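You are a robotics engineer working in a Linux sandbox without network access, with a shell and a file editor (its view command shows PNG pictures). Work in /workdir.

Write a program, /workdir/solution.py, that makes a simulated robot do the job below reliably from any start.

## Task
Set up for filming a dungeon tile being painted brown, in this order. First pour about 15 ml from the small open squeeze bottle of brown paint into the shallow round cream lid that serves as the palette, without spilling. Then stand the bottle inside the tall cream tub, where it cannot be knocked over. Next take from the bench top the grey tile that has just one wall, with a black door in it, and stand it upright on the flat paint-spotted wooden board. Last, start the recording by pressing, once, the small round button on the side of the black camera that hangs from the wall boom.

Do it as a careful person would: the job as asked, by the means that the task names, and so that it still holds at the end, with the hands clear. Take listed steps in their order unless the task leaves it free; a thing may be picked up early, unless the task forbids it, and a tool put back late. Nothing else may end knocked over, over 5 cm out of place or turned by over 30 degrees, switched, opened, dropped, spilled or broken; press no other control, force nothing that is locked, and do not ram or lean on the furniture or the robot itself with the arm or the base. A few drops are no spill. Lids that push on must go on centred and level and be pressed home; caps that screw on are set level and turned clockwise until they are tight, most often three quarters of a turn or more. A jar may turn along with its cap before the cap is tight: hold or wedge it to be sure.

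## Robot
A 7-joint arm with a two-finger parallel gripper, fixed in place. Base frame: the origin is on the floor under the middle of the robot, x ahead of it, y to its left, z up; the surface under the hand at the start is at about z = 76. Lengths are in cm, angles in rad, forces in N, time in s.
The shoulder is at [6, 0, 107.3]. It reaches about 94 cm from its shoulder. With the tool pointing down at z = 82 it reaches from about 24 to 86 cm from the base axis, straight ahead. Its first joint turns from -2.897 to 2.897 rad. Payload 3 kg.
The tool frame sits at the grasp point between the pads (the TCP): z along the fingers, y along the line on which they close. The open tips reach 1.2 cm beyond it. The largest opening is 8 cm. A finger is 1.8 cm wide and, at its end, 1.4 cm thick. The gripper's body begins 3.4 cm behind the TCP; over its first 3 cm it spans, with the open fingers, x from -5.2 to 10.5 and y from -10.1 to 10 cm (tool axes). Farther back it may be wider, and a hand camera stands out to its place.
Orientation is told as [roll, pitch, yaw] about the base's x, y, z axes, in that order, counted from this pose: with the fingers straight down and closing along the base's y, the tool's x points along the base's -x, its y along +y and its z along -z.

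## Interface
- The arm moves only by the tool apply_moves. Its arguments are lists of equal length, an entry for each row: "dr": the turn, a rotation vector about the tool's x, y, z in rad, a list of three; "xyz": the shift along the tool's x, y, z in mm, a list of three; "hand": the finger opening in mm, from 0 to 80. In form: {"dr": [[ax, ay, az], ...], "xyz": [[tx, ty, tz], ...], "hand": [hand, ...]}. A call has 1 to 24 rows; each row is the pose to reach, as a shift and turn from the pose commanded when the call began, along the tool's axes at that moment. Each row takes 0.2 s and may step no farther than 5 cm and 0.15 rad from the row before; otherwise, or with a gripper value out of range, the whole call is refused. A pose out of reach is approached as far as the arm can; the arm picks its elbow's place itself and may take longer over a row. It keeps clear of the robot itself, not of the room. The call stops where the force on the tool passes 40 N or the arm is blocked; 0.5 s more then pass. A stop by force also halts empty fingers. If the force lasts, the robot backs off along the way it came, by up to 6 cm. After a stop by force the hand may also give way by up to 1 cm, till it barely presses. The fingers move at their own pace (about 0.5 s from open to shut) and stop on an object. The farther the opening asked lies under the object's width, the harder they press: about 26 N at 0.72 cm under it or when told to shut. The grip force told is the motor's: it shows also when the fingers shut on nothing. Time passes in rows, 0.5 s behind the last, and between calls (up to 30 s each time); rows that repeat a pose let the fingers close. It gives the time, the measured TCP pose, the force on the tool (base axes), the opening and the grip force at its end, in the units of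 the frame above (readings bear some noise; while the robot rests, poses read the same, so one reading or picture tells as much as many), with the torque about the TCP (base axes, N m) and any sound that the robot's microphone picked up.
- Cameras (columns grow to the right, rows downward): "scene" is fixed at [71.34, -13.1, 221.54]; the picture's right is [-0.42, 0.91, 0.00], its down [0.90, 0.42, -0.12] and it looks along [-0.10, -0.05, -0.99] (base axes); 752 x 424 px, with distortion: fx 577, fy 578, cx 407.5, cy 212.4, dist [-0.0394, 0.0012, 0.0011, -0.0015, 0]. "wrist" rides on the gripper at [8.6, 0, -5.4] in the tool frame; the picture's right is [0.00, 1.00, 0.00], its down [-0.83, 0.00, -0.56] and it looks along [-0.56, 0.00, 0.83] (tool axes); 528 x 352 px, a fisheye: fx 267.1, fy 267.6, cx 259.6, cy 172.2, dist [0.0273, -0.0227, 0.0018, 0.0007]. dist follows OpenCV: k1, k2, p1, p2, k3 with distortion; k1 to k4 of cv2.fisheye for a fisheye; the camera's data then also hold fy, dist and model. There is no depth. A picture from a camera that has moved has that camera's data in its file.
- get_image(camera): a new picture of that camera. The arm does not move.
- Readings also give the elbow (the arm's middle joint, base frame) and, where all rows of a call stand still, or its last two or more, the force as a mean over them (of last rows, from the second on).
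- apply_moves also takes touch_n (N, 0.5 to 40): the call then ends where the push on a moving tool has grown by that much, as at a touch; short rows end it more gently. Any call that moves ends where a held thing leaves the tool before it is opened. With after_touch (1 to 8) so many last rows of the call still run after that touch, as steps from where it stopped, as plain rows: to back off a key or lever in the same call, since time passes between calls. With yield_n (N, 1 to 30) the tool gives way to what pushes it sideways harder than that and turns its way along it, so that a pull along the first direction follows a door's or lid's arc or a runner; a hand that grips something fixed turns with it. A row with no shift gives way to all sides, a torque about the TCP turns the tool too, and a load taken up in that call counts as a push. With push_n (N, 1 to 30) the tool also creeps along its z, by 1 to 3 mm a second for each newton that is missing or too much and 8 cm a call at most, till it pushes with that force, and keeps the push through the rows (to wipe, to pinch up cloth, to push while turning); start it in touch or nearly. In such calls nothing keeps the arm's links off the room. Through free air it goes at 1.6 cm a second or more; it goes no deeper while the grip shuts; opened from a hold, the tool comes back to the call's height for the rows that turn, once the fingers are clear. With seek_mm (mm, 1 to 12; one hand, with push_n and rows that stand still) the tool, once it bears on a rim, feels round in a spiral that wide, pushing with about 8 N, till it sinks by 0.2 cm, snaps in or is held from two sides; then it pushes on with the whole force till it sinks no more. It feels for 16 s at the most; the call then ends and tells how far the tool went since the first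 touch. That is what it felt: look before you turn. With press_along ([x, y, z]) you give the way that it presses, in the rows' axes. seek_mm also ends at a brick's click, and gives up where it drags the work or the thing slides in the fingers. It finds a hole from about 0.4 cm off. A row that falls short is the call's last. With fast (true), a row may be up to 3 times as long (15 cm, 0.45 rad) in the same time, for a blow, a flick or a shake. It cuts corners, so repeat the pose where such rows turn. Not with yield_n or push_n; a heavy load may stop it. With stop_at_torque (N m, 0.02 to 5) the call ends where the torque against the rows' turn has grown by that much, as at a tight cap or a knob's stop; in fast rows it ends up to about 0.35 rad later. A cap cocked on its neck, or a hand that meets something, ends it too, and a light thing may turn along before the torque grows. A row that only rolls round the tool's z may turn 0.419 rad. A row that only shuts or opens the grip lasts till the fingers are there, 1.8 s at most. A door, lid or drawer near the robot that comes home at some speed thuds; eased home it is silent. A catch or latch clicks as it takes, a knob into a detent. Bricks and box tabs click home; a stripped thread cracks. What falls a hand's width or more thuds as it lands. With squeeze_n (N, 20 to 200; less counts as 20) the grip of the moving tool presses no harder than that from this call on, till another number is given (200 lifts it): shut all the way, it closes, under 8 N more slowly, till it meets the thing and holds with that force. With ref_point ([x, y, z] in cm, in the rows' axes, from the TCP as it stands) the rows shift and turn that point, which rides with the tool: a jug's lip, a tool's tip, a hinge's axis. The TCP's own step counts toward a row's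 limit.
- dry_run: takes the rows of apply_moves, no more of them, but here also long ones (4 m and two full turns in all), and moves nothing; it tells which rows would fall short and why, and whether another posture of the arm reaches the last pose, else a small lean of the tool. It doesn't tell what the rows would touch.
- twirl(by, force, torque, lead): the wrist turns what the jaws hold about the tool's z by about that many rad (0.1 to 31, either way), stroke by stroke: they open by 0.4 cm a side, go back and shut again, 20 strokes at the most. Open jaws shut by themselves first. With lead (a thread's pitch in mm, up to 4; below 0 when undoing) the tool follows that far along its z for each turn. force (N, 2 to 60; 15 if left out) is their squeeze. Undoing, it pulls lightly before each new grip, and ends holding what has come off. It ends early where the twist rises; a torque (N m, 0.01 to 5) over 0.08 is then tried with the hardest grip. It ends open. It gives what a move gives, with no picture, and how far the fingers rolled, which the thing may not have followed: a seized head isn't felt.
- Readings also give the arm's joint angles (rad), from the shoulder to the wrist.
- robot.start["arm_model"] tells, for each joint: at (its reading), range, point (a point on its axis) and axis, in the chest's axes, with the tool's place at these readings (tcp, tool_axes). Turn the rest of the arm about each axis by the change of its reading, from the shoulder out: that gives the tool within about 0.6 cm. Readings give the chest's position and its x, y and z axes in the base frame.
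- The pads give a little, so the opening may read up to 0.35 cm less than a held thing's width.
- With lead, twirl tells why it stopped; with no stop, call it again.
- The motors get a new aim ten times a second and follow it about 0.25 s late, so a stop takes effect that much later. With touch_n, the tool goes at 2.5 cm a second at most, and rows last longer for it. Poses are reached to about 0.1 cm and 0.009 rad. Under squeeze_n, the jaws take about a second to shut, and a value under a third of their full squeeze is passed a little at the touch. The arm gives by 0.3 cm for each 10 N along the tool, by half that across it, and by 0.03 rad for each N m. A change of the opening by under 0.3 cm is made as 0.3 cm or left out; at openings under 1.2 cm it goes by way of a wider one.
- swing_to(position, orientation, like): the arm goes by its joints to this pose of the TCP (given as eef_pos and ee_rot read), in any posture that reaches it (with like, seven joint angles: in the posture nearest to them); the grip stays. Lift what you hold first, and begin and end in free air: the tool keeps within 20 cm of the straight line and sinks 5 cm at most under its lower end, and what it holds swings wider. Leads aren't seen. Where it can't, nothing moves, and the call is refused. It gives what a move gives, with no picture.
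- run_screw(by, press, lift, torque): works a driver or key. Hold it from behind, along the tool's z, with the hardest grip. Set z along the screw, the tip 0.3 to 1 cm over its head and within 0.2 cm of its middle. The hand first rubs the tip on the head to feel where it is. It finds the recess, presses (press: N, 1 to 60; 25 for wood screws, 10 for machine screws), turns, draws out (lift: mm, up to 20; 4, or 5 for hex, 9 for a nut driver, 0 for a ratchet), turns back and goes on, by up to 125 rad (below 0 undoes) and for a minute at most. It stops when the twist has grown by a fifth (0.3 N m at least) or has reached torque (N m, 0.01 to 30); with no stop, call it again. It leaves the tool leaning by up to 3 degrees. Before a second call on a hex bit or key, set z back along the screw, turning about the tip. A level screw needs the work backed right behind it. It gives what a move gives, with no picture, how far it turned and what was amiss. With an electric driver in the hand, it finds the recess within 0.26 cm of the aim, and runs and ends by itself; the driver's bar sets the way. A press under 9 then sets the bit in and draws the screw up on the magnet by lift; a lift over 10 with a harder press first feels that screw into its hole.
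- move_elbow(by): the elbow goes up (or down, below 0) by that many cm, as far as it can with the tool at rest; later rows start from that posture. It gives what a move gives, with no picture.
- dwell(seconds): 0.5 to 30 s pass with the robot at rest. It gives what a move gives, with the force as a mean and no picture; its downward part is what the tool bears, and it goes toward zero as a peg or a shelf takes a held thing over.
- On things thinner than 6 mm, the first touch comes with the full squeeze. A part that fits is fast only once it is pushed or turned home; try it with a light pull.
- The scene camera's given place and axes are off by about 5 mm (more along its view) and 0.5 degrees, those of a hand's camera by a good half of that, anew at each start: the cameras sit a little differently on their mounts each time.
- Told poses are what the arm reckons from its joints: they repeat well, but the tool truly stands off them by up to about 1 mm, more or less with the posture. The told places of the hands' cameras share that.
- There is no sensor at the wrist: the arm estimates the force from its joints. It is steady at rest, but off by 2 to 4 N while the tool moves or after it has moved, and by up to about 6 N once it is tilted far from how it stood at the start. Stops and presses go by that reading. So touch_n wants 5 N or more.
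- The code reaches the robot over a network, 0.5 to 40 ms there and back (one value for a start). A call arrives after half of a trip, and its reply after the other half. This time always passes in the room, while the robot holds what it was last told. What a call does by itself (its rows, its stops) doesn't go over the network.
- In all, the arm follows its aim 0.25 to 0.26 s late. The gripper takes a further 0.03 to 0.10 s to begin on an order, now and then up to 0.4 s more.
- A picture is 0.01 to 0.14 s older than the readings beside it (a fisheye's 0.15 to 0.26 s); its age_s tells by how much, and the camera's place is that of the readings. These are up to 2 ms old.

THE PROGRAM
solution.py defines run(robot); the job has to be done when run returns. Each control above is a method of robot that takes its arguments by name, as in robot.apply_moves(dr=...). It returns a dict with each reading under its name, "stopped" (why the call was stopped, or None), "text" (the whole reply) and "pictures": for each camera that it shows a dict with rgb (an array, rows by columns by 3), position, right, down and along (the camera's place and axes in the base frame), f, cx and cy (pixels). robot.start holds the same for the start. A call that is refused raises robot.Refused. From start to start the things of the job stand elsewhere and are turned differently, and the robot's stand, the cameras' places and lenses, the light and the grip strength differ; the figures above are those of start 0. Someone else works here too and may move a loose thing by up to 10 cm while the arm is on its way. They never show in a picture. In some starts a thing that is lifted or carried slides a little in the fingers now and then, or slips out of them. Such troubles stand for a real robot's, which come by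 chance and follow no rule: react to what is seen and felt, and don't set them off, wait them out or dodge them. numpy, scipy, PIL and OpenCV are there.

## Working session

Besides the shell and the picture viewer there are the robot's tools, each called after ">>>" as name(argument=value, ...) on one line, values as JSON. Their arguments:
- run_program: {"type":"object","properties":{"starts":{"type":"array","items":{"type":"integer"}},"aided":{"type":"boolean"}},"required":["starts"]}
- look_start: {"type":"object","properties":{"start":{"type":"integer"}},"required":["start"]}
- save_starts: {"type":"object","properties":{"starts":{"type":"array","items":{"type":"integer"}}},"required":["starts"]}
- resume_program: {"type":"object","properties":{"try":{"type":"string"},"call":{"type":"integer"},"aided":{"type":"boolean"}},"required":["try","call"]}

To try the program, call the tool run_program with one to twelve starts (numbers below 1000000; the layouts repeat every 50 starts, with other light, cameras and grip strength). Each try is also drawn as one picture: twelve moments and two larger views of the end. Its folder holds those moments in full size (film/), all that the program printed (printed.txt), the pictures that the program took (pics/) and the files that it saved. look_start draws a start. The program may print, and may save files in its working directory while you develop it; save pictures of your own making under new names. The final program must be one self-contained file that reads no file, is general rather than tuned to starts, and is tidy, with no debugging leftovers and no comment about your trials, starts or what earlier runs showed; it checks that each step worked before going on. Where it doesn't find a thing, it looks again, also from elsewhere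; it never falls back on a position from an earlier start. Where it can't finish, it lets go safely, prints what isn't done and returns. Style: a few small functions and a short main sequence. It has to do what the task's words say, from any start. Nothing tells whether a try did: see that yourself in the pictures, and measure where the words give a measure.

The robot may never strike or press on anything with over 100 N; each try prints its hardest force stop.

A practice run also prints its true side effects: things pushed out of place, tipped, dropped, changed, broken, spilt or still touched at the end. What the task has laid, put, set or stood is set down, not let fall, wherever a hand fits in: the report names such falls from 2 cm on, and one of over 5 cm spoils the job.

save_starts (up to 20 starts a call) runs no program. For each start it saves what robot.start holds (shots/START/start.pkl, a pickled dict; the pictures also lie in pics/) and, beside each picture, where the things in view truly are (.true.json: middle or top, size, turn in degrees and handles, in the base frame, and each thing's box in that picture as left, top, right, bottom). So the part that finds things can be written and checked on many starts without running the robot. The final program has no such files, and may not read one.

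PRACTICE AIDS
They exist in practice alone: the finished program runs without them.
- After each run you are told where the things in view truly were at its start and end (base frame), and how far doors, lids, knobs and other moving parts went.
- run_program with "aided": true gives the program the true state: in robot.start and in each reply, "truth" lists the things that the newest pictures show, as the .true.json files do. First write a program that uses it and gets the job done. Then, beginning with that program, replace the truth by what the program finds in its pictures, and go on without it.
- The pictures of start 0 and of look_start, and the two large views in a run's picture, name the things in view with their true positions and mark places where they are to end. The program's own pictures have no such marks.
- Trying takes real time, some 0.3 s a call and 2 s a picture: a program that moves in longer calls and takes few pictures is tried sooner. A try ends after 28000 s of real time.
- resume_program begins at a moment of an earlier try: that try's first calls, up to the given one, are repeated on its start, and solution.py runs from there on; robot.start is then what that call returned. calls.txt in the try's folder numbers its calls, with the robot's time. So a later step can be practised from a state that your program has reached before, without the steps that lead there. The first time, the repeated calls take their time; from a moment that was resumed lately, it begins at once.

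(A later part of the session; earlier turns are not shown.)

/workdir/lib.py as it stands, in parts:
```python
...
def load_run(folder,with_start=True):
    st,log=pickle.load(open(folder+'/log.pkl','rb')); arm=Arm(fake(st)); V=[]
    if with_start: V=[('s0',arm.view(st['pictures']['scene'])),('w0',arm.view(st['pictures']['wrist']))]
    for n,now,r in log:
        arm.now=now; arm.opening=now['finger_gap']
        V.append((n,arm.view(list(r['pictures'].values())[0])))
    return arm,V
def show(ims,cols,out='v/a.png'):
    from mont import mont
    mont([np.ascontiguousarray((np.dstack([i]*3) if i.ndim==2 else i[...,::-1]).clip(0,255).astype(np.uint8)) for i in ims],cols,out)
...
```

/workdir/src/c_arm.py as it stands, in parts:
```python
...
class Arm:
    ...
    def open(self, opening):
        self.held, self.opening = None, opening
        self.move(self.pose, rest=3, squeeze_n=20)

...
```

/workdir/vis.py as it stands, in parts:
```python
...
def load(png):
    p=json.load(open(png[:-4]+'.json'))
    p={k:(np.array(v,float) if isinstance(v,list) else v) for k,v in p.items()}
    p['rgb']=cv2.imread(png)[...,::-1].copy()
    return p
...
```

```bash
cd /workdir && cat src/d_scene.py src/e_job.py
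```

```text
# ---------------------------------------------------------------- the bench

def solid(parts):
    """Points that fill these convex parts."""
    share = np.linspace(0, 1, 13)[:, None, None, None]
    points = np.concatenate([(p[:, None] * share + p * (1 - share)).reshape(-1, 3) for p in parts])
    return np.unique((points * 2).round(), axis=0) / 2


THINGS = {"board": 7.5, "bottle": 1.6, "lid": 2.9, "tub": 3.7, "tile": 3.2}  # with their radii
SOLIDS = {name: solid([points for _, points in SHAPES[name]]) for name in THINGS}
SOLIDS["camera"] = solid([points for _, points in SHAPES["camera"][:3]]
                         + rod((-0.5, 2, 31), BOOM[1], 2, 3) + rod(*BOOM[1:], 2.5, 2))
CLEAR_CUP = solid([rings((2.8, 0), (4, 10))])  # only the dark water in it shows


class Scene:
    """Where the things of the job stand, and how high all else on the bench reaches."""

    def __init__(self, arm):
        self.arm, self.places, self.cups = arm, {}, []
        self.cells = grid((0, 0), 115, 1.0)
        self.levels = np.arange(0, 42, 1.5)
        self.heights = np.where(np.linalg.norm(self.cells[..., :2], axis=2) > 33, 42.0, 0.0)
        self.drift = np.zeros(3)
        above = arm.robot.start["pictures"]["scene"]
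        self.middle = above["position"] + np.multiply(
            above["along"], (BENCH - above["position"][2]) / above["along"][2])

    def carve(self, view):
        """Wherever the view goes through to the mat or the floor, nothing stands that high."""
        free = (view.fitness("mat") + view.fitness("floor")) * view.open > 0.06 + view.fitness("black")
        free = np.pad(cv2.erode(cv2.medianBlur(np.uint8(free), 7), cv2.getStructuringElement(cv2.MORPH_ELLIPSE, (5, 5))), 1)
        for level in self.levels:
            rows, columns = np.nonzero(self.heights > level)
            pixels = view.project(self.cells[rows, columns] + (0, 0, level)) + 1.5
            u, v = np.clip(pixels, 0, np.array(free.shape[::-1]) - 1).astype(int).T
            self.heights[rows[free[v, u] > 0], columns[free[v, u] > 0]] = level

    def unblock(self, view):
        """Leaves out of a view what the boom and the thing in the hand hide."""
        arm = self.arm
        poses = {"camera": standing(self.places["camera"])}
        if arm.held:
            poses[arm.held] = arm.pose @ np.linalg.inv(arm.grip)
        view.hide([apply(pose, (points[:, None] + ball(0, 0.3)[::7]).reshape(-1, 3))
                   for name, pose in poses.items() for _, points in SHAPES[name]])
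        return view

    def look(self, camera="wrist"):
        view = self.arm.look(camera)
        if camera == "scene":
            view.eye = view.eye + self.drift
        self.carve(view)
        return view

    def avoid(self, but=None):
        """Tells the arm what to keep clear of."""
        full = self.levels + 0.1 < self.heights[..., None]
        full[..., 0] = False
        rows, columns, levels = np.nonzero(full & ~binary_erosion(full, border_value=1))
        points = [self.cells[rows, columns] + self.levels[levels, None] * (0, 0, 1)]
        points += [apply(standing(place), CLEAR_CUP) for place in self.cups]
        points += [apply(standing(place), SOLIDS[name]) for name, place in self.places.items()
                   if name not in (but, self.arm.held)]
        self.arm.obstacles = cKDTree(np.concatenate(points))

    def go(self, ways, costs=0.0, but=None, **options):
        """Takes the arm to the first pose of the best of these ways and gives its number.

        The ways themselves may come close to the thing named in but."""
        self.avoid(but)
        ranked = self.arm.plan(ways, costs, **options)
        self.avoid()
        for number, joints in ranked[:8]:
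            if self.arm.travel(joints):
                return number
        raise Trouble("no clear way for the arm")

    def spot(self, name, views, middle, reach):
        """Notes the thing's place if these views show it within reach of middle."""
        found = find(name, views, middle, reach)
        good = bool(found) and found[0][0] > 0.25
        if good:
            self.places[name] = found[0][1]
        return good

    def survey(self):
        """Looks over the bench from the folded arm, from more sides until all is found."""
        arm, hand, above = self.arm, [], []
        ahead = np.arctan2(self.middle[1], self.middle[0] - 6)
        here = np.clip(arm.joints[0] - ahead, -0.4, 0.4)
        for sides in ([here, np.copysign(0.75, here), -np.copysign(0.75, here)], [-0.3, 0.3], [1.1, -1.1]):
            for side in sides:
                arm.travel(FOLDED + [np.clip(ahead + side, -2.4, 1.65), 0, 0, 0, 0, 0, 0.65 * side])
                hand.append(arm.look())
                above.append(arm.look("scene"))
                if len(hand) == 1 and self.spot("camera", hand + above, self.middle, 70):
                    arm.obstacles = cKDTree(apply(standing(self.places["camera"]), SOLIDS["camera"]))
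            if self.take_stock(hand, above[-2:]):
                return
        raise Trouble("not found: " + ", ".join(sorted({"camera", *THINGS} - set(self.places))))

    def take_stock(self, hand, above):
        """Finds all things and obstacles in these views; tells whether nothing is missing."""
        views, self.places = hand + above, {}
        if not (self.spot("camera", views, self.middle, 70)
                and self.spot("board", [self.unblock(view) for view in views], self.middle, 70)):
            return False
        by_hand, from_above = (fit("board", some, self.places["board"], False)[0] for some in (hand, above))
        drift = np.clip(by_hand - from_above, -2.5, 2.5) * (1, 1, 0)
        self.drift += drift
        for view in above:
            view.eye = view.eye + drift
        if not all([self.spot(name, views, self.middle, 70) for name in ("camera", *THINGS)[1:]]):
            return False
        self.cups = [place for quality, place in find("cup", views, self.middle, 70, 8) if quality > 0.2]
        for view in views:
            self.carve(view)
        for name, radius in THINGS.items():
            self.heights[np.linalg.norm(self.cells[..., :2] - self.places[name][:2], axis=2) < radius + 2] = 0
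        return True

    def gaze(self, name, distances=(26, 32, 40), shun=None):
        """Brings the hand camera to look at a thing, past what is held; gives its heading."""
        target = (*self.places[name][:2], BENCH + 3)
        options = list(product(HEADINGS, (40 * DEG, 55 * DEG, 70 * DEG), distances,
                               (-0.6, 0.6) if self.arm.held else (0,)))
        costs = [abs(dip - 1) * 3 + distance / 6 + (0 if shun is None else 4 * np.cos(heading - shun))
                 for heading, dip, distance, _ in options]
        ways = [[self.arm.gaze(target, *option)] for option in options]
        return options[self.go(ways, costs, need=2, tries=2)][0]

    def search(self, name):
        """Looks for a thing that isn't where it was, from one side after another."""
        views, heading = [], None
        for reach in (14, 20, 35):
            heading = self.gaze(name, (30 + reach / 2, 40 + reach / 2), heading)
            views += [self.unblock(self.look(camera)) for camera in ("wrist", "scene")]
            if self.spot(name, views, self.places[name], reach):
                return
        raise Trouble(f"the {name} isn't to be found")

    def confirm(self, name, view=None):
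        """Measures a thing from where the hand is, or searches; tells whether it has stayed put."""
        view, old = self.unblock(view or self.look()), self.places[name]
        place = fit(name, [view], old, any_yaw=False)[0]
        votes, area = view.match(SHAPES[name], standing(place))
        if votes < 0.45 * area + 1 or np.linalg.norm((place - old) * (1, 1, 4)) > 1.8:
            self.search(name)
            return False
        self.places[name] = place
        return True

    def reach(self, name, way, options, costs, **limits):
        """Goes to the head of the best way(pose of the thing, *option); gives that option."""
        for _ in range(4):
            ways = [way(standing(self.places[name]), *option) for option in options]
            option = options[self.go(ways, costs, but=name, **limits)]
            if self.confirm(name):
                return option
        raise Trouble(f"the {name} doesn't stay in its place")

# ---------------------------------------------------------------- taking and setting down

def take(scene, name, grips, costs, opening):
    """Picks a thing up with the best of these grips (tool poses in the thing's frame)."""
    arm = scene.arm

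    def way(thing, grip):
        return [thing @ grip @ shift(z=-back) for back in (11, 8, 5, 2.5, 0)] + [
            shift(z=up) @ thing @ grip for up in (3, 6)]

    for _ in range(4):
        arm.open(opening)
        grip, = scene.reach(name, way, [(grip,) for grip in grips], costs)
        arm.move(way(standing(scene.places[name]), grip)[2])
        if not scene.confirm(name):
            continue
        poses = way(standing(scene.places[name]), grip)
        if not arm.move(poses[4], touch_n=10):
            arm.open(0)
            if abs(arm.now["finger_gap"] - WIDTHS[name]) < 0.4:
                arm.held, arm.grip = name, grip
                arm.move(poses[-1], step=1.5)
                return
            arm.open(opening)
        arm.move(poses[0])
        scene.search(name)
    raise Trouble(f"the {name} can't be gripped")


def refit_grip(scene, view):
    """Allows for a slide of the held thing in the fingers."""
    arm = scene.arm

    def grip(slide):
        return arm.grip @ shift(slide[0], 0, slide[1]) @ turn("y", slide[2])

    def score(slide):
        return view.match(SHAPES[arm.held], arm.pose @ np.linalg.inv(grip(slide)))[0]

    slide = climb(score, (0, 0, 0), (0.3, 0.3, 0.08), 5)[0]
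    print("slide", slide.round(3), score(slide), score((0, 0, 0)))


def set_down(scene, goal, opening):
    """Lowers the held thing till it stands at the pose goal, lets go and draws the hand up."""
    arm, name = scene.arm, scene.arm.held
    tool = goal @ arm.grip
    touched = arm.move(shift(z=2.5) @ tool, touch_n=8) or arm.move(shift(z=-0.3) @ tool, step=0.25, touch_n=5)
    print("down", touched, (arm.pose - tool)[:3, 3].round(2), arm.now["force"])
    arm.open(opening)
    scene.places[name] = np.array([goal[0, 3], goal[1, 3], np.arctan2(goal[1, 0], goal[0, 0])])
    arm.move(shift(z=4) @ tool, step=1)
    arm.move(shift(z=4) @ tool @ shift(z=-7))


# ---------------------------------------------------------------- pouring

# The ml that the bottle keeps at a tilt in degrees.
KEPT = {58: 58, 64: 56, 68: 54.3, 72: 51.7, 76: 47.5, 80: 40.3, 84: 30.6, 88: 20.6, 92: 11.2, 96: 4.1, 100: 1.5}
WANTED = 15.0


def beside(thing, heading, side, height):
    """A pose of the bottle from which the hand camera sees past it to the thing."""
    return shift(*thing[:3, 3]) @ turn("z", heading) @ shift(-6.5, 8 * side, height) @ turn("y", 35 * DEG)


def pouring(lid, heading, height, tilt):
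    """The pose of the bottle that has its lip over the lid's middle at this tilt."""
    height = max(height, BOTTLE_HEIGHT * np.cos(tilt) + 1.05 * np.sin(tilt) + 2.5)
    return (shift(*lid[:3, 3]) @ turn("z", heading) @ shift(-0.2, 0, height) @ turn("y", tilt)
            @ shift(-MOUTH_RADIUS, 0, -BOTTLE_HEIGHT))


def gauge(view, place):
    """The ml in the lid, by how high the paint stands on its far wall."""
    away = np.arctan2(*(place[:2] - view.eye[:2])[::-1]) + np.linspace(-0.9, 0.9, 40)[:, None]
    z = np.linspace(LID_FLOOR, LID_HEIGHT, 33)
    wall = np.stack(np.broadcast_arrays(LID_BORE * np.cos(away), LID_BORE * np.sin(away), z), -1)
    warmth = np.median(view.sample(view.tint, wall + (*place[:2], BENCH))[..., 1], 0)
    print(warmth[::2].round(2))
    return max(0.0, np.mean(np.clip((warmth - 0.42) / 0.2, 0, 1)) * 32.7 - 2)


def pour(scene):
    """Tilts the bottle a little farther each time, till the lid holds what is wanted."""
    arm = scene.arm

    def way(lid, heading, roll, height, side, above, tilts=(45, 57, 70, 82, 95)):
        poses = [beside(lid, heading, side, above)] + [pouring(lid, heading, height, t * DEG) for t in tilts]
        return [pose @ turn("z", roll) @ arm.grip for pose in poses]

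    options = list(product(HEADINGS, (0, -0.3, 0.3), (4.4, 6.5), (-1, 1), (4.5, 9)))
    costs = [3 * abs(roll) + height + above / 4 for _, roll, height, _, above in options]
    option, kept = scene.reach("lid", way, options, costs, tries=2), max(KEPT.values())
    print("pour option", option)
    for _ in range(12):
        view = scene.look()
        refit_grip(scene, view)
        if not scene.confirm("lid", view):
            option = scene.reach("lid", way, options, costs, tries=2)
            continue
        amount = gauge(view, scene.places["lid"])
        print("amount", round(amount, 1), "kept", round(kept, 1))
        if amount > WANTED - 1:
            return
        kept -= min(9, 0.9 * (WANTED - amount))
        tilt = np.interp(-kept, [-ml for ml in KEPT.values()], list(KEPT))
        poses = way(standing(scene.places["lid"]), *option, np.linspace(45, tilt, 5))
        arm.move(*poses[1:], swivel=0.06)
        arm.now = arm.robot.dwell(seconds=10)
        arm.move(*poses[-2::-1], swivel=0.06, rest=8)
    raise Trouble("the lid doesn't fill")


def stow_bottle(scene):
    arm = scene.arm

    def way(tub, heading, side):
        upright = shift(*tub[:3, 3]) @ turn("z", heading)
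        return [beside(tub, heading, side, 11) @ arm.grip] + [
            upright @ shift(z=z) @ arm.grip for z in (10, 7, 3.5, TUB_FLOOR)]

    options = list(product(HEADINGS, (-1, 1)))
    option = scene.reach("tub", way, options, 0.0)
    arm.move(way(standing(scene.places["tub"]), *option)[1])
    print(scene.places["tub"])
    scene.confirm("tub")
    print(scene.places["tub"])
    set_down(scene, standing([*scene.places["tub"][:2], option[0]], BENCH + TUB_FLOOR), 2 * BOTTLE_RADIUS + 0.4)


def move_tile(scene):
    arm = scene.arm
    leans = np.array([0, -15, 15, -30, -45, -60]) * DEG
    spots = list(product(HEADINGS, [0]))

    def way(board, heading, aside, grip=None):
        tool = board @ turn("z", heading) @ shift(aside, 0, BOARD_HEIGHT) @ (arm.grip if grip is None else grip)
        return [shift(z=z) @ tool for z in (9, 6, 3, 0)]

    grips = [shift(WALL_MIDDLE, 0, 4.8) @ leaning(side * np.pi / 2, lean) for lean in leans for side in (-1, 1)]
    scene.avoid("board")
    costs = []
    for grip, lean in zip(grips, np.repeat(leans, 2)):
        possible = arm.plan([way(standing(scene.places["board"]), *spot, grip) for spot in spots], need=2)
        costs.append(abs(lean) * 1.5 + (0 if len(possible) > 5 else 3 if possible else 30))
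    take(scene, "tile", grips, costs, 4.5)
    heading, aside = scene.reach("board", way, spots, 0.0)
    refit_grip(scene, scene.look())
    goal = standing(scene.places["board"]) @ turn("z", heading) @ shift(aside, 0, BOARD_HEIGHT)
    arm.move(shift(z=6) @ goal @ arm.grip)
    set_down(scene, goal, 4.0)


# ---------------------------------------------------------------- the button

def find_button(views, camera):
    """The middle of the button's bright ring, in the camera's frame."""
    circles = [apply(turn("y", np.pi / 2), rings((radius, 0), count=20)) for radius in (0.5, 0.2, 0.85)]

    def contrast(spots):
        total = 0
        for view in views:
            ring, inside, outside = [view.sample(view.light, apply(camera, np.reshape(spots, (-1, 1, 3)) + circle))
                                     for circle in circles]
            total += np.tanh(3 * (ring - np.maximum(inside, outside))).mean(1) / len(views)
        return total

    spots = BUTTON + box(np.linspace(-1.5, 1.5, 21), np.linspace(-1.5, 1.5, 25), np.linspace(-0.4, 0.4, 7))
    return climb(lambda spot: contrast(spot)[0], spots[np.argmax(contrast(spots))], [0.06] * 3, 3)


def press_button(scene):
    arm = scene.arm
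    arm.open(0)

    def way(camera, button, heading, dip, spin, backs=(11, 8, 5, 2.5)):
        tool = leaning(heading, np.pi / 2 - dip) @ turn("z", spin)
        corners = apply(tool, box((-0.8, 0.8), (-1.3, 1.3), [1.1]))
        lead = corners[corners[:, 0] > corners[:, 0].max() - 0.05].mean(0)
        return [camera @ shift(*(button - lead)) @ shift(-back) @ tool for back in backs]

    options = list(product(np.array([15, 30, 45]) * DEG, np.array([0, 20, 40]) * DEG, HEADINGS[::3]))
    costs = []
    for option in options:
        sight = apply(way(np.eye(4), np.zeros(3), *option)[1], arm.eye)
        costs.append(option[0] + option[1] + 8 * (1 + sight[0] / np.linalg.norm(sight)))
    camera = standing(scene.places["camera"])
    option = options[scene.go([way(camera, BUTTON, *option) for option in options], costs, need=0.3)]
    views = [scene.look()]
    arm.move(way(camera, BUTTON, *option)[2])
    views.append(scene.look())
    scene.places["camera"] = fit("camera", views, scene.places["camera"], any_yaw=False)[0]
    camera = standing(scene.places["camera"])
    button, contrast = find_button(views, camera)
    print("button", np.round(np.array(option) / DEG), button.round(2), contrast, apply(camera, button).round(2))
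    near, home, clear = way(camera, button, *option, (1.0, -0.8, 11))
    arm.move(near)
    before = arm.now
    touched = arm.move(home, step=0.08, touch_n=6)
    print(touched, (np.linalg.inv(camera) @ arm.pose)[:3, 3] - (np.linalg.inv(camera) @ near)[:3, 3], before["force"], arm.now["text"])
    scene.look()
    arm.move(near, clear)
    print(arm.now["text"])
    scene.look()


# ---------------------------------------------------------------- the job

def run(robot):
    scene = Scene(Arm(robot))
    scene.survey()
    grips = [turn("z", heading) @ shift(z=8.0) @ leaning(0, 40 * DEG) for heading in HEADINGS]
    scene.places["bottle"][2] = 0
    take(scene, "bottle", grips, 0.0, 8)
    scene.arm.grip = shift(z=8.0) @ leaning(0, 40 * DEG)
    pour(scene)
    stow_bottle(scene)
    move_tile(scene)
    press_button(scene)
```

```bash
cd /workdir && cat lib.py rv.py dev_log.py dev_restore.py mk.sh par.sh t1.py; ls runs
```

```text
import glob,types,pickle,json,time,sys
for f in sorted(glob.glob('/workdir/src/[a-y]_*.py')): exec(compile(open(f).read(),f,'exec'))
from truth import truth,bench,start,rz,SH
import vis
def fake(st): return types.SimpleNamespace(start=st)
def draw(view,name,place,im=None,z=BENCH,col=(255,0,255)):
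    im=view.camera['rgb'].copy() if im is None else im
    for c,p in SHAPES[name]: cv2.polylines(im,[view.outline(apply(standing(place,z),p))],True,col,1,cv2.LINE_AA,4)
    return im
def wrap(a,p=360): return (a+p/2)%p-p/2
def true_place(s,n):
    if n=='camera':
        b=bench(s)
        if b is None: return None
        y=b[1]+np.arctan2(-.94,.33); return np.array([*(b[0]-rz(y)@BUTTON)[:2],y])
    t=truth(s)[n]; return np.array([*t['centre'][:2],t['yaw']*DEG])
def load_run(folder,with_start=True):
    st,log=pickle.load(open(folder+'/log.pkl','rb')); arm=Arm(fake(st)); V=[]
    if with_start: V=[('s0',arm.view(st['pictures']['scene'])),('w0',arm.view(st['pictures']['wrist']))]
    for n,now,r in log:
        arm.now=now; arm.opening=now['finger_gap']
        V.append((n,arm.view(list(r['pictures'].values())[0])))
    return arm,V
def show(ims,cols,out='v/a.png'):
    from mont import mont
    mont([np.ascontiguousarray((np.dstack([i]*3) if i.ndim==2 else i[...,::-1]).clip(0,255).astype(np.uint8)) for i in ims],cols,out)
def offline_scene(s):
    f=sorted(glob.glob(f'runs/013_start{s}'))[-1]
    arm,V=load_run(f,False); sc=Scene(arm)
    ok=sc.take_stock([v for n,v in V[1::2]],[v for n,v in V[2::2]])
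    return sc,ok,V
def height_picture(sc,half=55,k=5):
    c=sc.middle[:2].round().astype(int); H=np.pad(sc.heights,60)[c[0]+175-half:c[0]+175+half,c[1]+175-half:c[1]+175+half]
    im=cv2.applyColorMap((np.sqrt(H/42)*255).astype(np.uint8),cv2.COLORMAP_TURBO)[...,::-1]
    im=cv2.resize(np.ascontiguousarray(im),None,fx=k,fy=k,interpolation=0)
    P=lambda p:(int((p[1]-c[1]+half+.5)*k),int((p[0]-c[0]+half+.5)*k))
    for n,p in sc.places.items(): cv2.circle(im,P(p),int(THINGS.get(n,4)*k),(255,255,255),1); cv2.putText(im,n[:3],P(p),0,.4,(255,255,255))
    for p in sc.cups: cv2.circle(im,P(p),4*k,(255,0,255),1)
    return im
class Run:
    def __init__(s,folder):
        s.start,s.log,extra=pickle.load(open('runs/'+folder+'/log.pkl','rb')); s.arm=Arm(fake(s.start)); s.scene=Scene(s.arm)
        if extra: s.scene.heights,s.scene.cups=extra
        s.pics=[k+1 for k,e in enumerate(s.log) if e['call']=='get_image']
    def at(s,k):
        e=s.log[k-1]; a=s.arm; a.now=e['now']; a.held=e['held']; a.grip=e['grip']; s.scene.places={n:np.array(p) for n,p in e['places'].items()}
        s.truth={SH.get(t['name'],t['name']):t for t in e['reply'].get('truth',[])}
        if e['call']=='get_image': return a.view(list(e['reply']['pictures'].values())[0])
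    def where(s,k): return '>'.join(x for x in s.log[k-1]['stack'][2:] if x not in('look','f','<listcomp>'))
    def picture(s,k,lines=True):
        v=s.at(k); im=v.camera['rgb'].copy()
        if lines:
            for n,p in s.scene.places.items():
                if n!=s.arm.held and (np.r_[p[:2],80]-v.eye)@v.axes[2]>3: draw(v,n,p,im)
            if s.arm.held:
                for c,p in SHAPES[s.arm.held]: cv2.polylines(im,[v.outline(apply(s.arm.pose@np.linalg.inv(s.arm.grip),p))],True,(0,255,0),1,cv2.LINE_AA,4)
        cv2.putText(im,f'{k} {s.where(k)}',(20,14),0,0.45,(255,255,0)); return cv2.resize(im,(528,352))
from lib import *
r=Run(sys.argv[1]); ks=eval(sys.argv[2]) if len(sys.argv)>2 else None
if ks is None: print([(k,r.where(k)) for k in r.pics])
else: show([r.picture(k) for k in ks],min(3,len(ks)))

# ---- development wrapper: logs every call
import pickle,time,traceback,sys
_run=run
class _Rec:
    def __init__(s,robot): s.r=robot; s.start=robot.start; s.Refused=robot.Refused; s.log=[]; s.now=robot.start; s.seen={}; s.note(robot.start)
    def note(s,r):
        for t in r.get('truth',[]):
            c=np.array(t['centre']); o=s.seen.get(t['name'])
            if o is not None and np.linalg.norm(c-o)>0.25 and not any(k in t['name'] and _S and _S[0].arm.held==n for k,n in (('stone paint bottle','bottle'),('single','tile'))):
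                print('  TRUTH moved',t['name'],o,c,'tilt',t.get('tilt'),'call',len(s.log))
            s.seen[t['name']]=c
    def __getattr__(s,n):
        def f(**k):
            st=[x.name for x in traceback.extract_stack()[:-1] if x.filename.endswith('solution.py')]
            try: r=getattr(s.r,n)(**k)
            except s.Refused as e: print('  REFUSED',n,e); raise
            if n!='get_image':
                s.now=r
                if r['stopped']: print('  stopped call',len(s.log)+1,st[2:],r['stopped'])
                if 'sound' in r['text'].lower() or r.get('sound'): print('  SOUND',len(s.log)+1,[l for l in r['text'].split('\n') if 'sound' in l.lower()])
            a=_S[0].arm if _S else None
            s.log.append(dict(call=n,args=k,stack=st,now=s.now,reply=r,held=a and a.held,grip=a and a.grip,places=dict(_S[0].places) if _S else {}))
            if n=='get_image': s.note(r)
            return r
        return f
_S=[]
_init=Scene.__init__
def _i(self,arm): _init(self,arm); _S.append(self)
Scene.__init__=_i
def run(robot):
    rec=_Rec(robot); t=time.process_time()
    try: _run(rec)
    except Exception: traceback.print_exc(limit=-4,file=sys.stdout)
    print('cpu',round(time.process_time()-t),'calls',len(rec.log))
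    pickle.dump((robot.start,rec.log,_S and (_S[0].heights,_S[0].cups)),open('log.pkl','wb'))

import pickle
def restore(robot,folder,call):
    st,log,extra=pickle.load(open('/workdir/runs/'+folder+'/log.pkl','rb'))
    now=robot.start; robot.start=st; arm=Arm(robot); scene=Scene(arm); e=log[call-1]
    arm.now=now if 'eef_pos' in now else e['now']
    scene.heights,scene.cups=extra; scene.places={n:np.array(p) for n,p in e['places'].items()}; arm.held,arm.grip=e['held'],e['grip']
    arm.opening=0 if arm.held else arm.now['finger_gap']
    return arm,scene
cat src/[a-z]_*.py $1 > solution.py; python3 -m py_compile solution.py; wc -l solution.py
#!/bin/bash
# par.sh script arg listA listB
export OMP_NUM_THREADS=1 OPENBLAS_NUM_THREADS=1
python3 $1 $2 "$3" > o1.txt 2>&1 & python3 $1 $2 "$4" > o2.txt 2>&1; wait; cat o1.txt o2.txt
from lib import *
import os
names=sys.argv[1].split(',')
for s in eval(sys.argv[2]):
    f=sorted(glob.glob(f'runs/01[3-4]_start{s}'))[-1]
    arm,V=load_run(f); V=[v for n,v in V[:8]]; W=V[1::2]; S=V[4:8:2]; V=W+S
    sc=V[-1]; mid=sc.eye+sc.axes[2]*(BENCH-sc.eye[2])/sc.axes[2,2]; o=f'{s:2d}'
    for n in names:
        t0=time.time(); F=find(n,V,mid,70); tp=true_place(s,n)
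        if not F: o+=f' | {n} none'; continue
        q,p=F[0]; e=np.linalg.norm(p[:2]-tp[:2]) if tp is not None else -1
        if n=='camera':
            for v in V: v.hide([apply(standing(p),q*1.0+r) for _,q in SHAPES[n] for r in box((-.5,.5),(-.5,.5),[0])])
        if n=='board':
            d=fit(n,W,p,False)[0]-fit(n,S,p,False)[0]; o+=f' d{d[:2].round(1)}'
            for v in S: v.eye+=d*(1,1,0)
        o+=f" | {n[:3]} {q:.2f}/{F[1][0] if len(F)>1 else -1:.2f} e{e:.1f}{'!!' if e>2.5 else ''}"
        if n not in ROUND: o+=f" y{wrap((p[2]-(tp[2] if tp is not None else 0))/DEG-90*(n=='tile'),180 if n=='board' else 360):.0f}"
    print(o,flush=True)
002_start1
004_start0
005_start0
006_start0
007_start24
008_start24
009_start24
010_start24
011_start20
011_start35
012_start1
012_start12
012_start13
012_start2
012_start20
012_start23
012_start27
012_start35
012_start39
012_start5
012_start6
012_start7
013_start0
013_start1
013_start12
013_start14
013_start2
013_start20
013_start27
013_start3
013_start4
013_start5
014_start0
014_start24
015_start0
016_start0
```

```bash
cd /workdir && export OMP_NUM_THREADS=1 OPENBLAS_NUM_THREADS=1; python3 rv.py 014_start0; python3 rv.py 014_start24; cat ex10.py; python3 rv.py 014_start0 "[17,19,26,30,36,42]"; cat shots/0/pics/*scene*.true.json | head -c 3000
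```

```text
[(2, 'survey'), (3, 'survey'), (5, 'survey'), (6, 'survey'), (10, 'survey'), (11, 'survey'), (16, 'take>reach>confirm'), (18, 'take>confirm'), (27, 'pour>reach>confirm'), (28, 'pour'), (32, 'pour'), (36, 'pour'), (40, 'pour'), (42, 'pour>confirm>search'), (43, 'pour>confirm>search'), (46, 'pour>reach>confirm'), (48, 'pour>reach>confirm>search'), (49, 'pour>reach>confirm>search'), (56, 'pour>reach>confirm>search'), (57, 'pour>reach>confirm>search'), (64, 'pour>reach>confirm>search'), (65, 'pour>reach>confirm>search'), (68, 'pour>reach>confirm'), (70, 'pour>reach>confirm>search'), (71, 'pour>reach>confirm>search'), (73, 'pour>reach>confirm'), (75, 'pour>reach>confirm>search'), (76, 'pour>reach>confirm>search'), (78, 'pour>reach>confirm'), (80, 'pour>reach>confirm>search'), (81, 'pour>reach>confirm>search')]
[(2, 'survey'), (3, 'survey'), (5, 'survey'), (6, 'survey'), (10, 'survey'), (11, 'survey'), (17, 'take>reach>confirm'), (20, 'take>reach>confirm>search'), (21, 'take>reach>confirm>search'), (24, 'take>reach>confirm'), (26, 'take>reach>confirm>search'), (27, 'take>reach>confirm>search'), (30, 'take>reach>confirm'), (33, 'take>reach>confirm>search'), (34, 'take>reach>confirm>search'), (36, 'take>reach>confirm'), (38, 'take>reach>confirm>search'), (39, 'take>reach>confirm>search')]
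import pickle
def run(robot):
    arm,scene=restore(robot,'014_start0',26); log=[]
    def snap(n): log.append((n,arm.now,robot.get_image(camera='wrist')))
    P=lambda c,t:pouring(standing([*c,0]),0,4.4,t*DEG)@arm.grip
    tests=[((58,-22),77,10),((58,-14),81,10),((58,-6),86,0.5),((68,-14),86,15),((68,-6),94,0.5)]
    arm.move(shift(0,0,8)@arm.pose)
    for i,(c,t,w) in enumerate(tests):
        scene.go([[shift(z=6)@P(c,45),P(c,45),P(c,70),P(c,95)]],need=-0.9)
        arm.move(P(c,45),P(c,60),P(c,70),P(c,t),swivel=0.06); snap(f'in{i}')
        arm.now=robot.dwell(seconds=min(w,2)); snap(f'in{i}b')
        if w>2: arm.now=robot.dwell(seconds=w-2); snap(f'in{i}c')
        arm.move(P(c,70),P(c,60),P(c,45),swivel=0.06,rest=5)
        arm.move(shift(-4,0,6)@beside(standing([*c,0]),0,-1,4.5)@arm.grip); snap(f'after{i}')
    pickle.dump((robot.start,log),open('log.pkl','wb'))
{"time_s": 0.0, "things": [{"name": "earth stone paint bottle", "centre": [70.2, -23.4, 81.1], "size": [3.2, 3.2, 10.1], "yaw": -121.0, "tilt": 0, "foot_top_z": [76.0, 86.1], "box": [371, 248, 386, 262]}, {"name": "palette lid", "centre": [52.2, -46.6, 76.9], "size": [5.8, 5.8, 1.8], "yaw": -87.0, "tilt": 0, "foot_top_z": [76.0, 77.7], "box": [315, 141, 338, 165]}, {"name": "cream mixing tub", "centre": [90.1, -10.1, 80.0], "size": [7.4, 7.2, 8.0], "yaw": 88.0, "tilt": 0, "foot_top_z": [76.0, 84.0], "box": [377, 340, 409, 373]}, {"name": "single doorway tile", "centre": [59.2, 9.1, 78.9], "size": [5.1, 5.1, 5.9], "yaw": -145.0, "tilt": 0, "foot_top_z": [76.0, 81.9], "box": [504, 259, 528, 283]}, {"name": "drying board", "centre": [45.8, -31.4, 76.3], "size": [14.0, 11.0, 0.6], "yaw": -12.0, "tilt": 0, "foot_top_z": [76.0, 76.6], "box": [358, 122, 425, 190]}, {"name": "overhead camera record key", "centre":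 [61.3, -46.1, 103.5], "handles": [[61.2, -45.9, 103.5]], "moves": "slides", "axis": [0.33, -0.94, 0.0], "now": -0.0, "shut_open": [0.0, 0.2]}]}Traceback (most recent call last):
  File "/workdir/rv.py", line 4, in <module>
    else: show([r.picture(k) for k in ks],min(3,len(ks)))
                ~~~~~~~~~^^^
  File "/workdir/lib.py", line 51, in picture
    v=s.at(k); im=v.camera['rgb'].copy()
                  ^^^^^^^^
AttributeError: 'NoneType' object has no attribute 'camera'
```

View /workdir/start0/pics/000_scene.png

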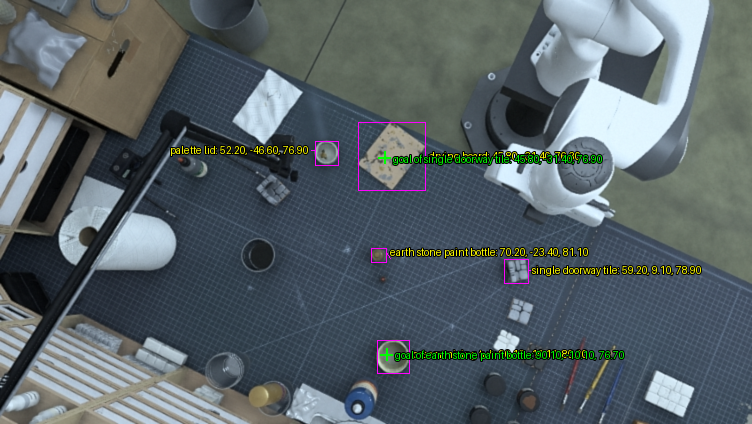

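```bash
cd /workdir && export OMP_NUM_THREADS=1 OPENBLAS_NUM_THREADS=1; python3 rv.py 014_start0 "[16,18,27,32,36,40]"
```

```text
(no output)
```

View /workdir/v/a.png

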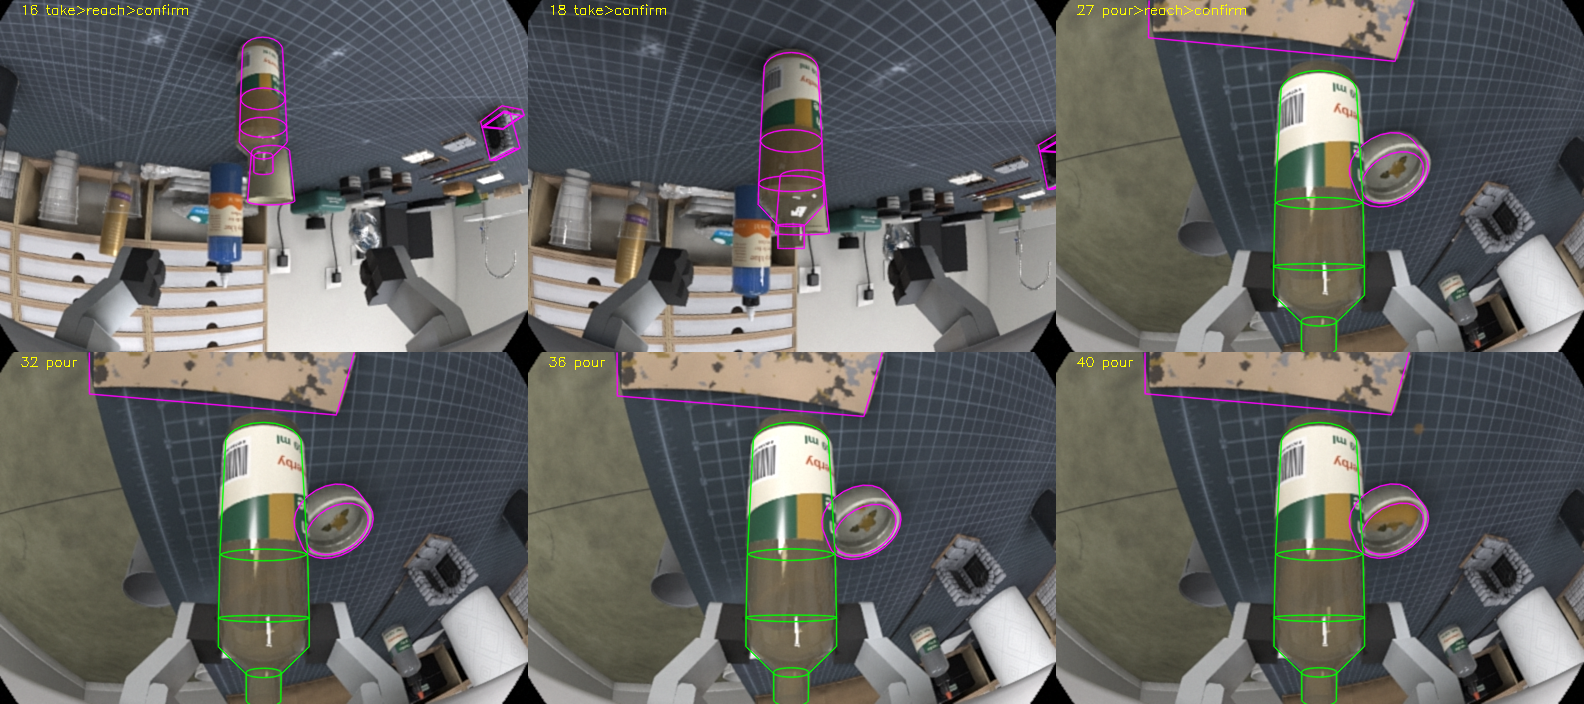

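```bash
cd /workdir && export OMP_NUM_THREADS=1 OPENBLAS_NUM_THREADS=1; cat > t13.py <<'E'
from lib import *
st,log=pickle.load(open('runs/016_start0/log.pkl','rb'))
print([n for n,_,_ in log])
D={n:r['pictures']['wrist']['rgb'] for n,_,r in log}
show([D[k] for k in ('in1b','in2b','in3b','in3c','in4','after4')],3)
E
python3 t13.py; ls runs/016_start0 runs/010_start24; cat runs/016_start0/printed.txt | head -30
```

```text
runs/010_start24:
calls.txt
film
film.png
log.pkl
pics
printed.txt
solution.py

runs/016_start0:
calls.txt
film
film.png
pics
printed.txt
solution.py
Traceback (most recent call last):
  File "solution.py", line 984, in run
    scene.go([[shift(z=6)@P(c,45),P(c,45),P(c,70),P(c,95)]],need=-0.9)
    ~~~~~~~~^^^^^^^^^^^^^^^^^^^^^^^^^^^^^^^^^^^^^^^^^^^^^^^^^^^^^^^^^^
  File "solution.py", line 660, in go
    raise Trouble("no clear way for the arm")
<run_path>.Trouble: no clear way for the armTraceback (most recent call last):
  File "/workdir/t13.py", line 2, in <module>
    st,log=pickle.load(open('runs/016_start0/log.pkl','rb'))
                       ~~~~^^^^^^^^^^^^^^^^^^^^^^^^^^^^^^^^
FileNotFoundError: [Errno 2] No such file or directory: 'runs/016_start0/log.pkl'
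```

View /workdir/v/a.png

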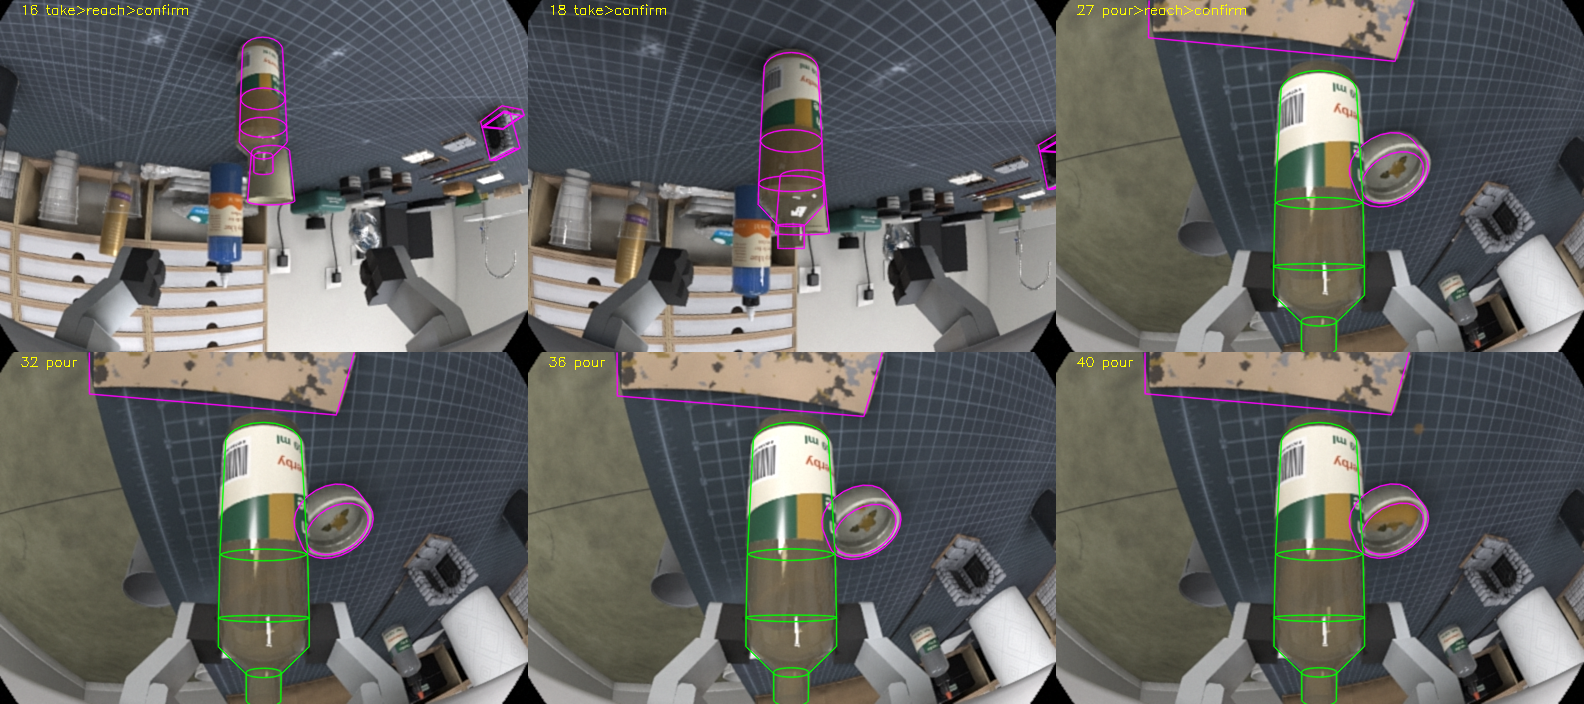

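```bash
cd /workdir && export OMP_NUM_THREADS=1 OPENBLAS_NUM_THREADS=1; ls runs/016_start0/pics | tr '\n' ' '; cat > t13.py <<'E'
from lib import *
F=sorted(glob.glob('runs/016_start0/pics/*wrist.png'))
print(F)
show([cv2.imread(f)[...,::-1] for f in F[-6:]],3)
E
python3 t13.py >/dev/null
```

```text
042_wrist.json 042_wrist.png 044_wrist.json 044_wrist.png 047_wrist.json 047_wrist.png 051_wrist.json 051_wrist.png 055_wrist.json 055_wrist.png 057_wrist.json 057_wrist.png 060_wrist.json 060_wrist.png 064_wrist.json 064_wrist.png 070_wrist.json 070_wrist.png 072_wrist.json 072_wrist.png 076_wrist.json 076_wrist.png 
```

View /workdir/v/a.png

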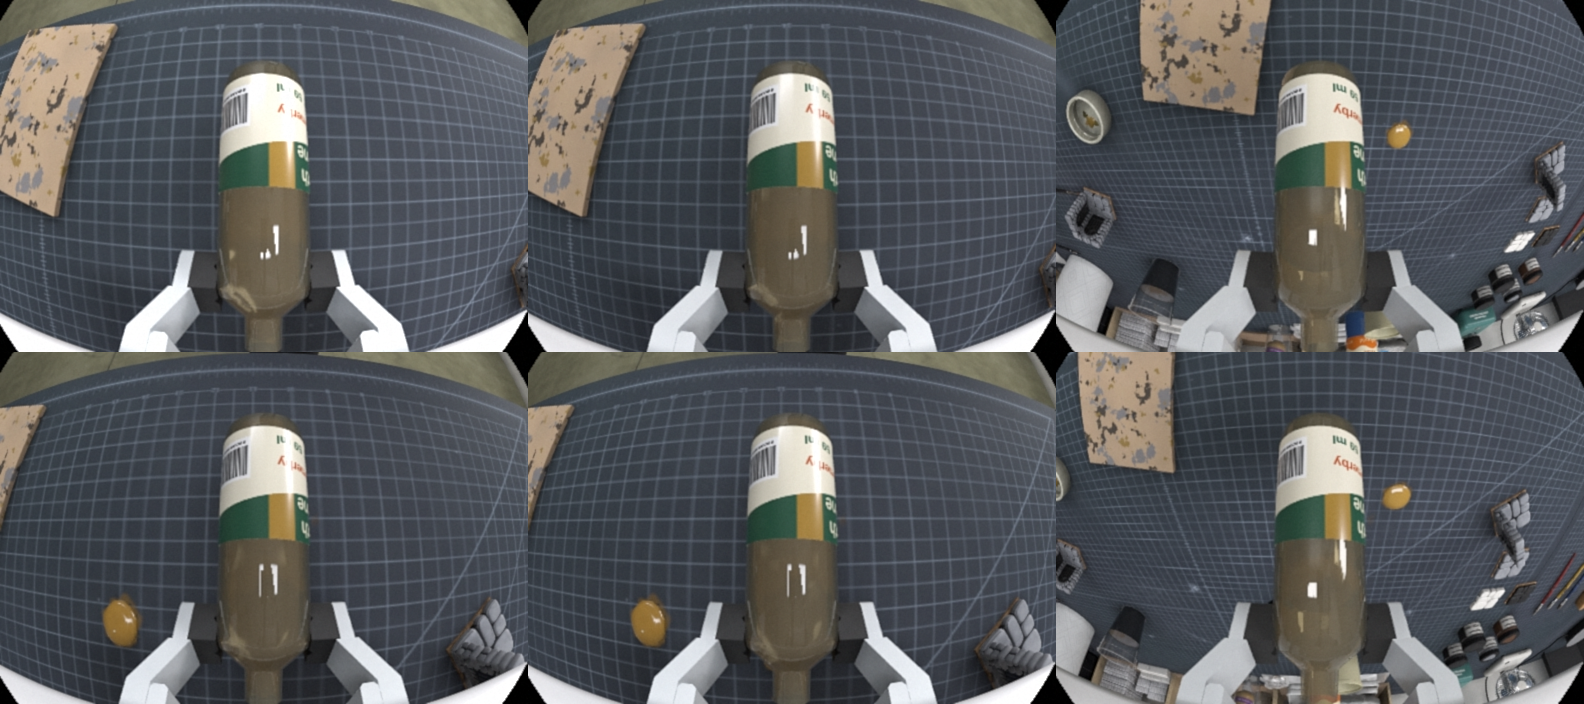

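```bash
cd /workdir && export OMP_NUM_THREADS=1 OPENBLAS_NUM_THREADS=1; cat > t13.py <<'E'
from lib import *
arm,V=load_run('runs/012_start6'); print([n for n,v in V])
E
python3 t13.py; cat truth.py; cat runs/014_start24/printed.txt | head; python3 rv.py 014_start24 "[17,20,24,30,33,36]"
```

```text
['s0', 'w0', 's', 'w', 's', 'w', 'board', 'lid', 'tile', 'tub', 'bottle', 'pregrasp', 'key']
import pickle,json,numpy as np,os
from vis import *
SH={'earth stone paint bottle':'bottle','palette lid':'lid','cream mixing tub':'tub','single doorway tile':'tile','drying board':'board','overhead camera record key':'key','overhead camera':'cam'}
def truth(s):
    T={}
    for c in ('scene','wrist'):
        for t in json.load(open(f'/workdir/shots/{s}/pics/000_{c}.true.json'))['things']:
            T.setdefault(SH.get(t['name'],t['name']),t)
    return T
def rz(a): return np.array([[np.cos(a),-np.sin(a),0],[np.sin(a),np.cos(a),0],[0,0,1]])
def start(s): return pickle.load(open(f'/workdir/shots/{s}/start.pkl','rb'))
def bench(s):
    "key xy (z=0), yaw"
    if os.path.exists('/workdir/bench.json'):
        B=json.load(open('/workdir/bench.json'))
        if str(s) in B: return np.array(B[str(s)][:2]+[0]),B[str(s)][2]
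    T=truth(s); q=np.pi/4
    if 'key' in T:
        a=T['key']['axis']; y=np.round((np.arctan2(a[1],a[0])-np.arctan2(-.94,.33))/q)*q
        return np.array(T['key']['centre'])*[1,1,0],y
    if 'cam' in T:
        a=T['cam']['axis']; y=np.round((np.arctan2(a[1],a[0])-np.arctan2(-.31,-.9))/q)*q
        y=(y+np.pi)%(2*np.pi)-np.pi
        return (np.array(T['cam']['centre'])+rz(y)@[1.7,2.9,0])*[1,1,0],y
Traceback (most recent call last):
  File "solution.py", line 999, in run
    try: _run(rec)
         ~~~~^^^^^
  File "solution.py", line 961, in run
    take(scene, "bottle", grips, 0.0, 8)
    ~~~~^^^^^^^^^^^^^^^^^^^^^^^^^^^^^^^^
  File "solution.py", line 758, in take
    grip, = scene.reach(name, way, [(grip,) for grip in grips], costs)
            ~~~~~~~~~~~^^^^^^^^^^^^^^^^^^^^^^^^^^^^^^^^^^^^^^^^^^^^^^^
```

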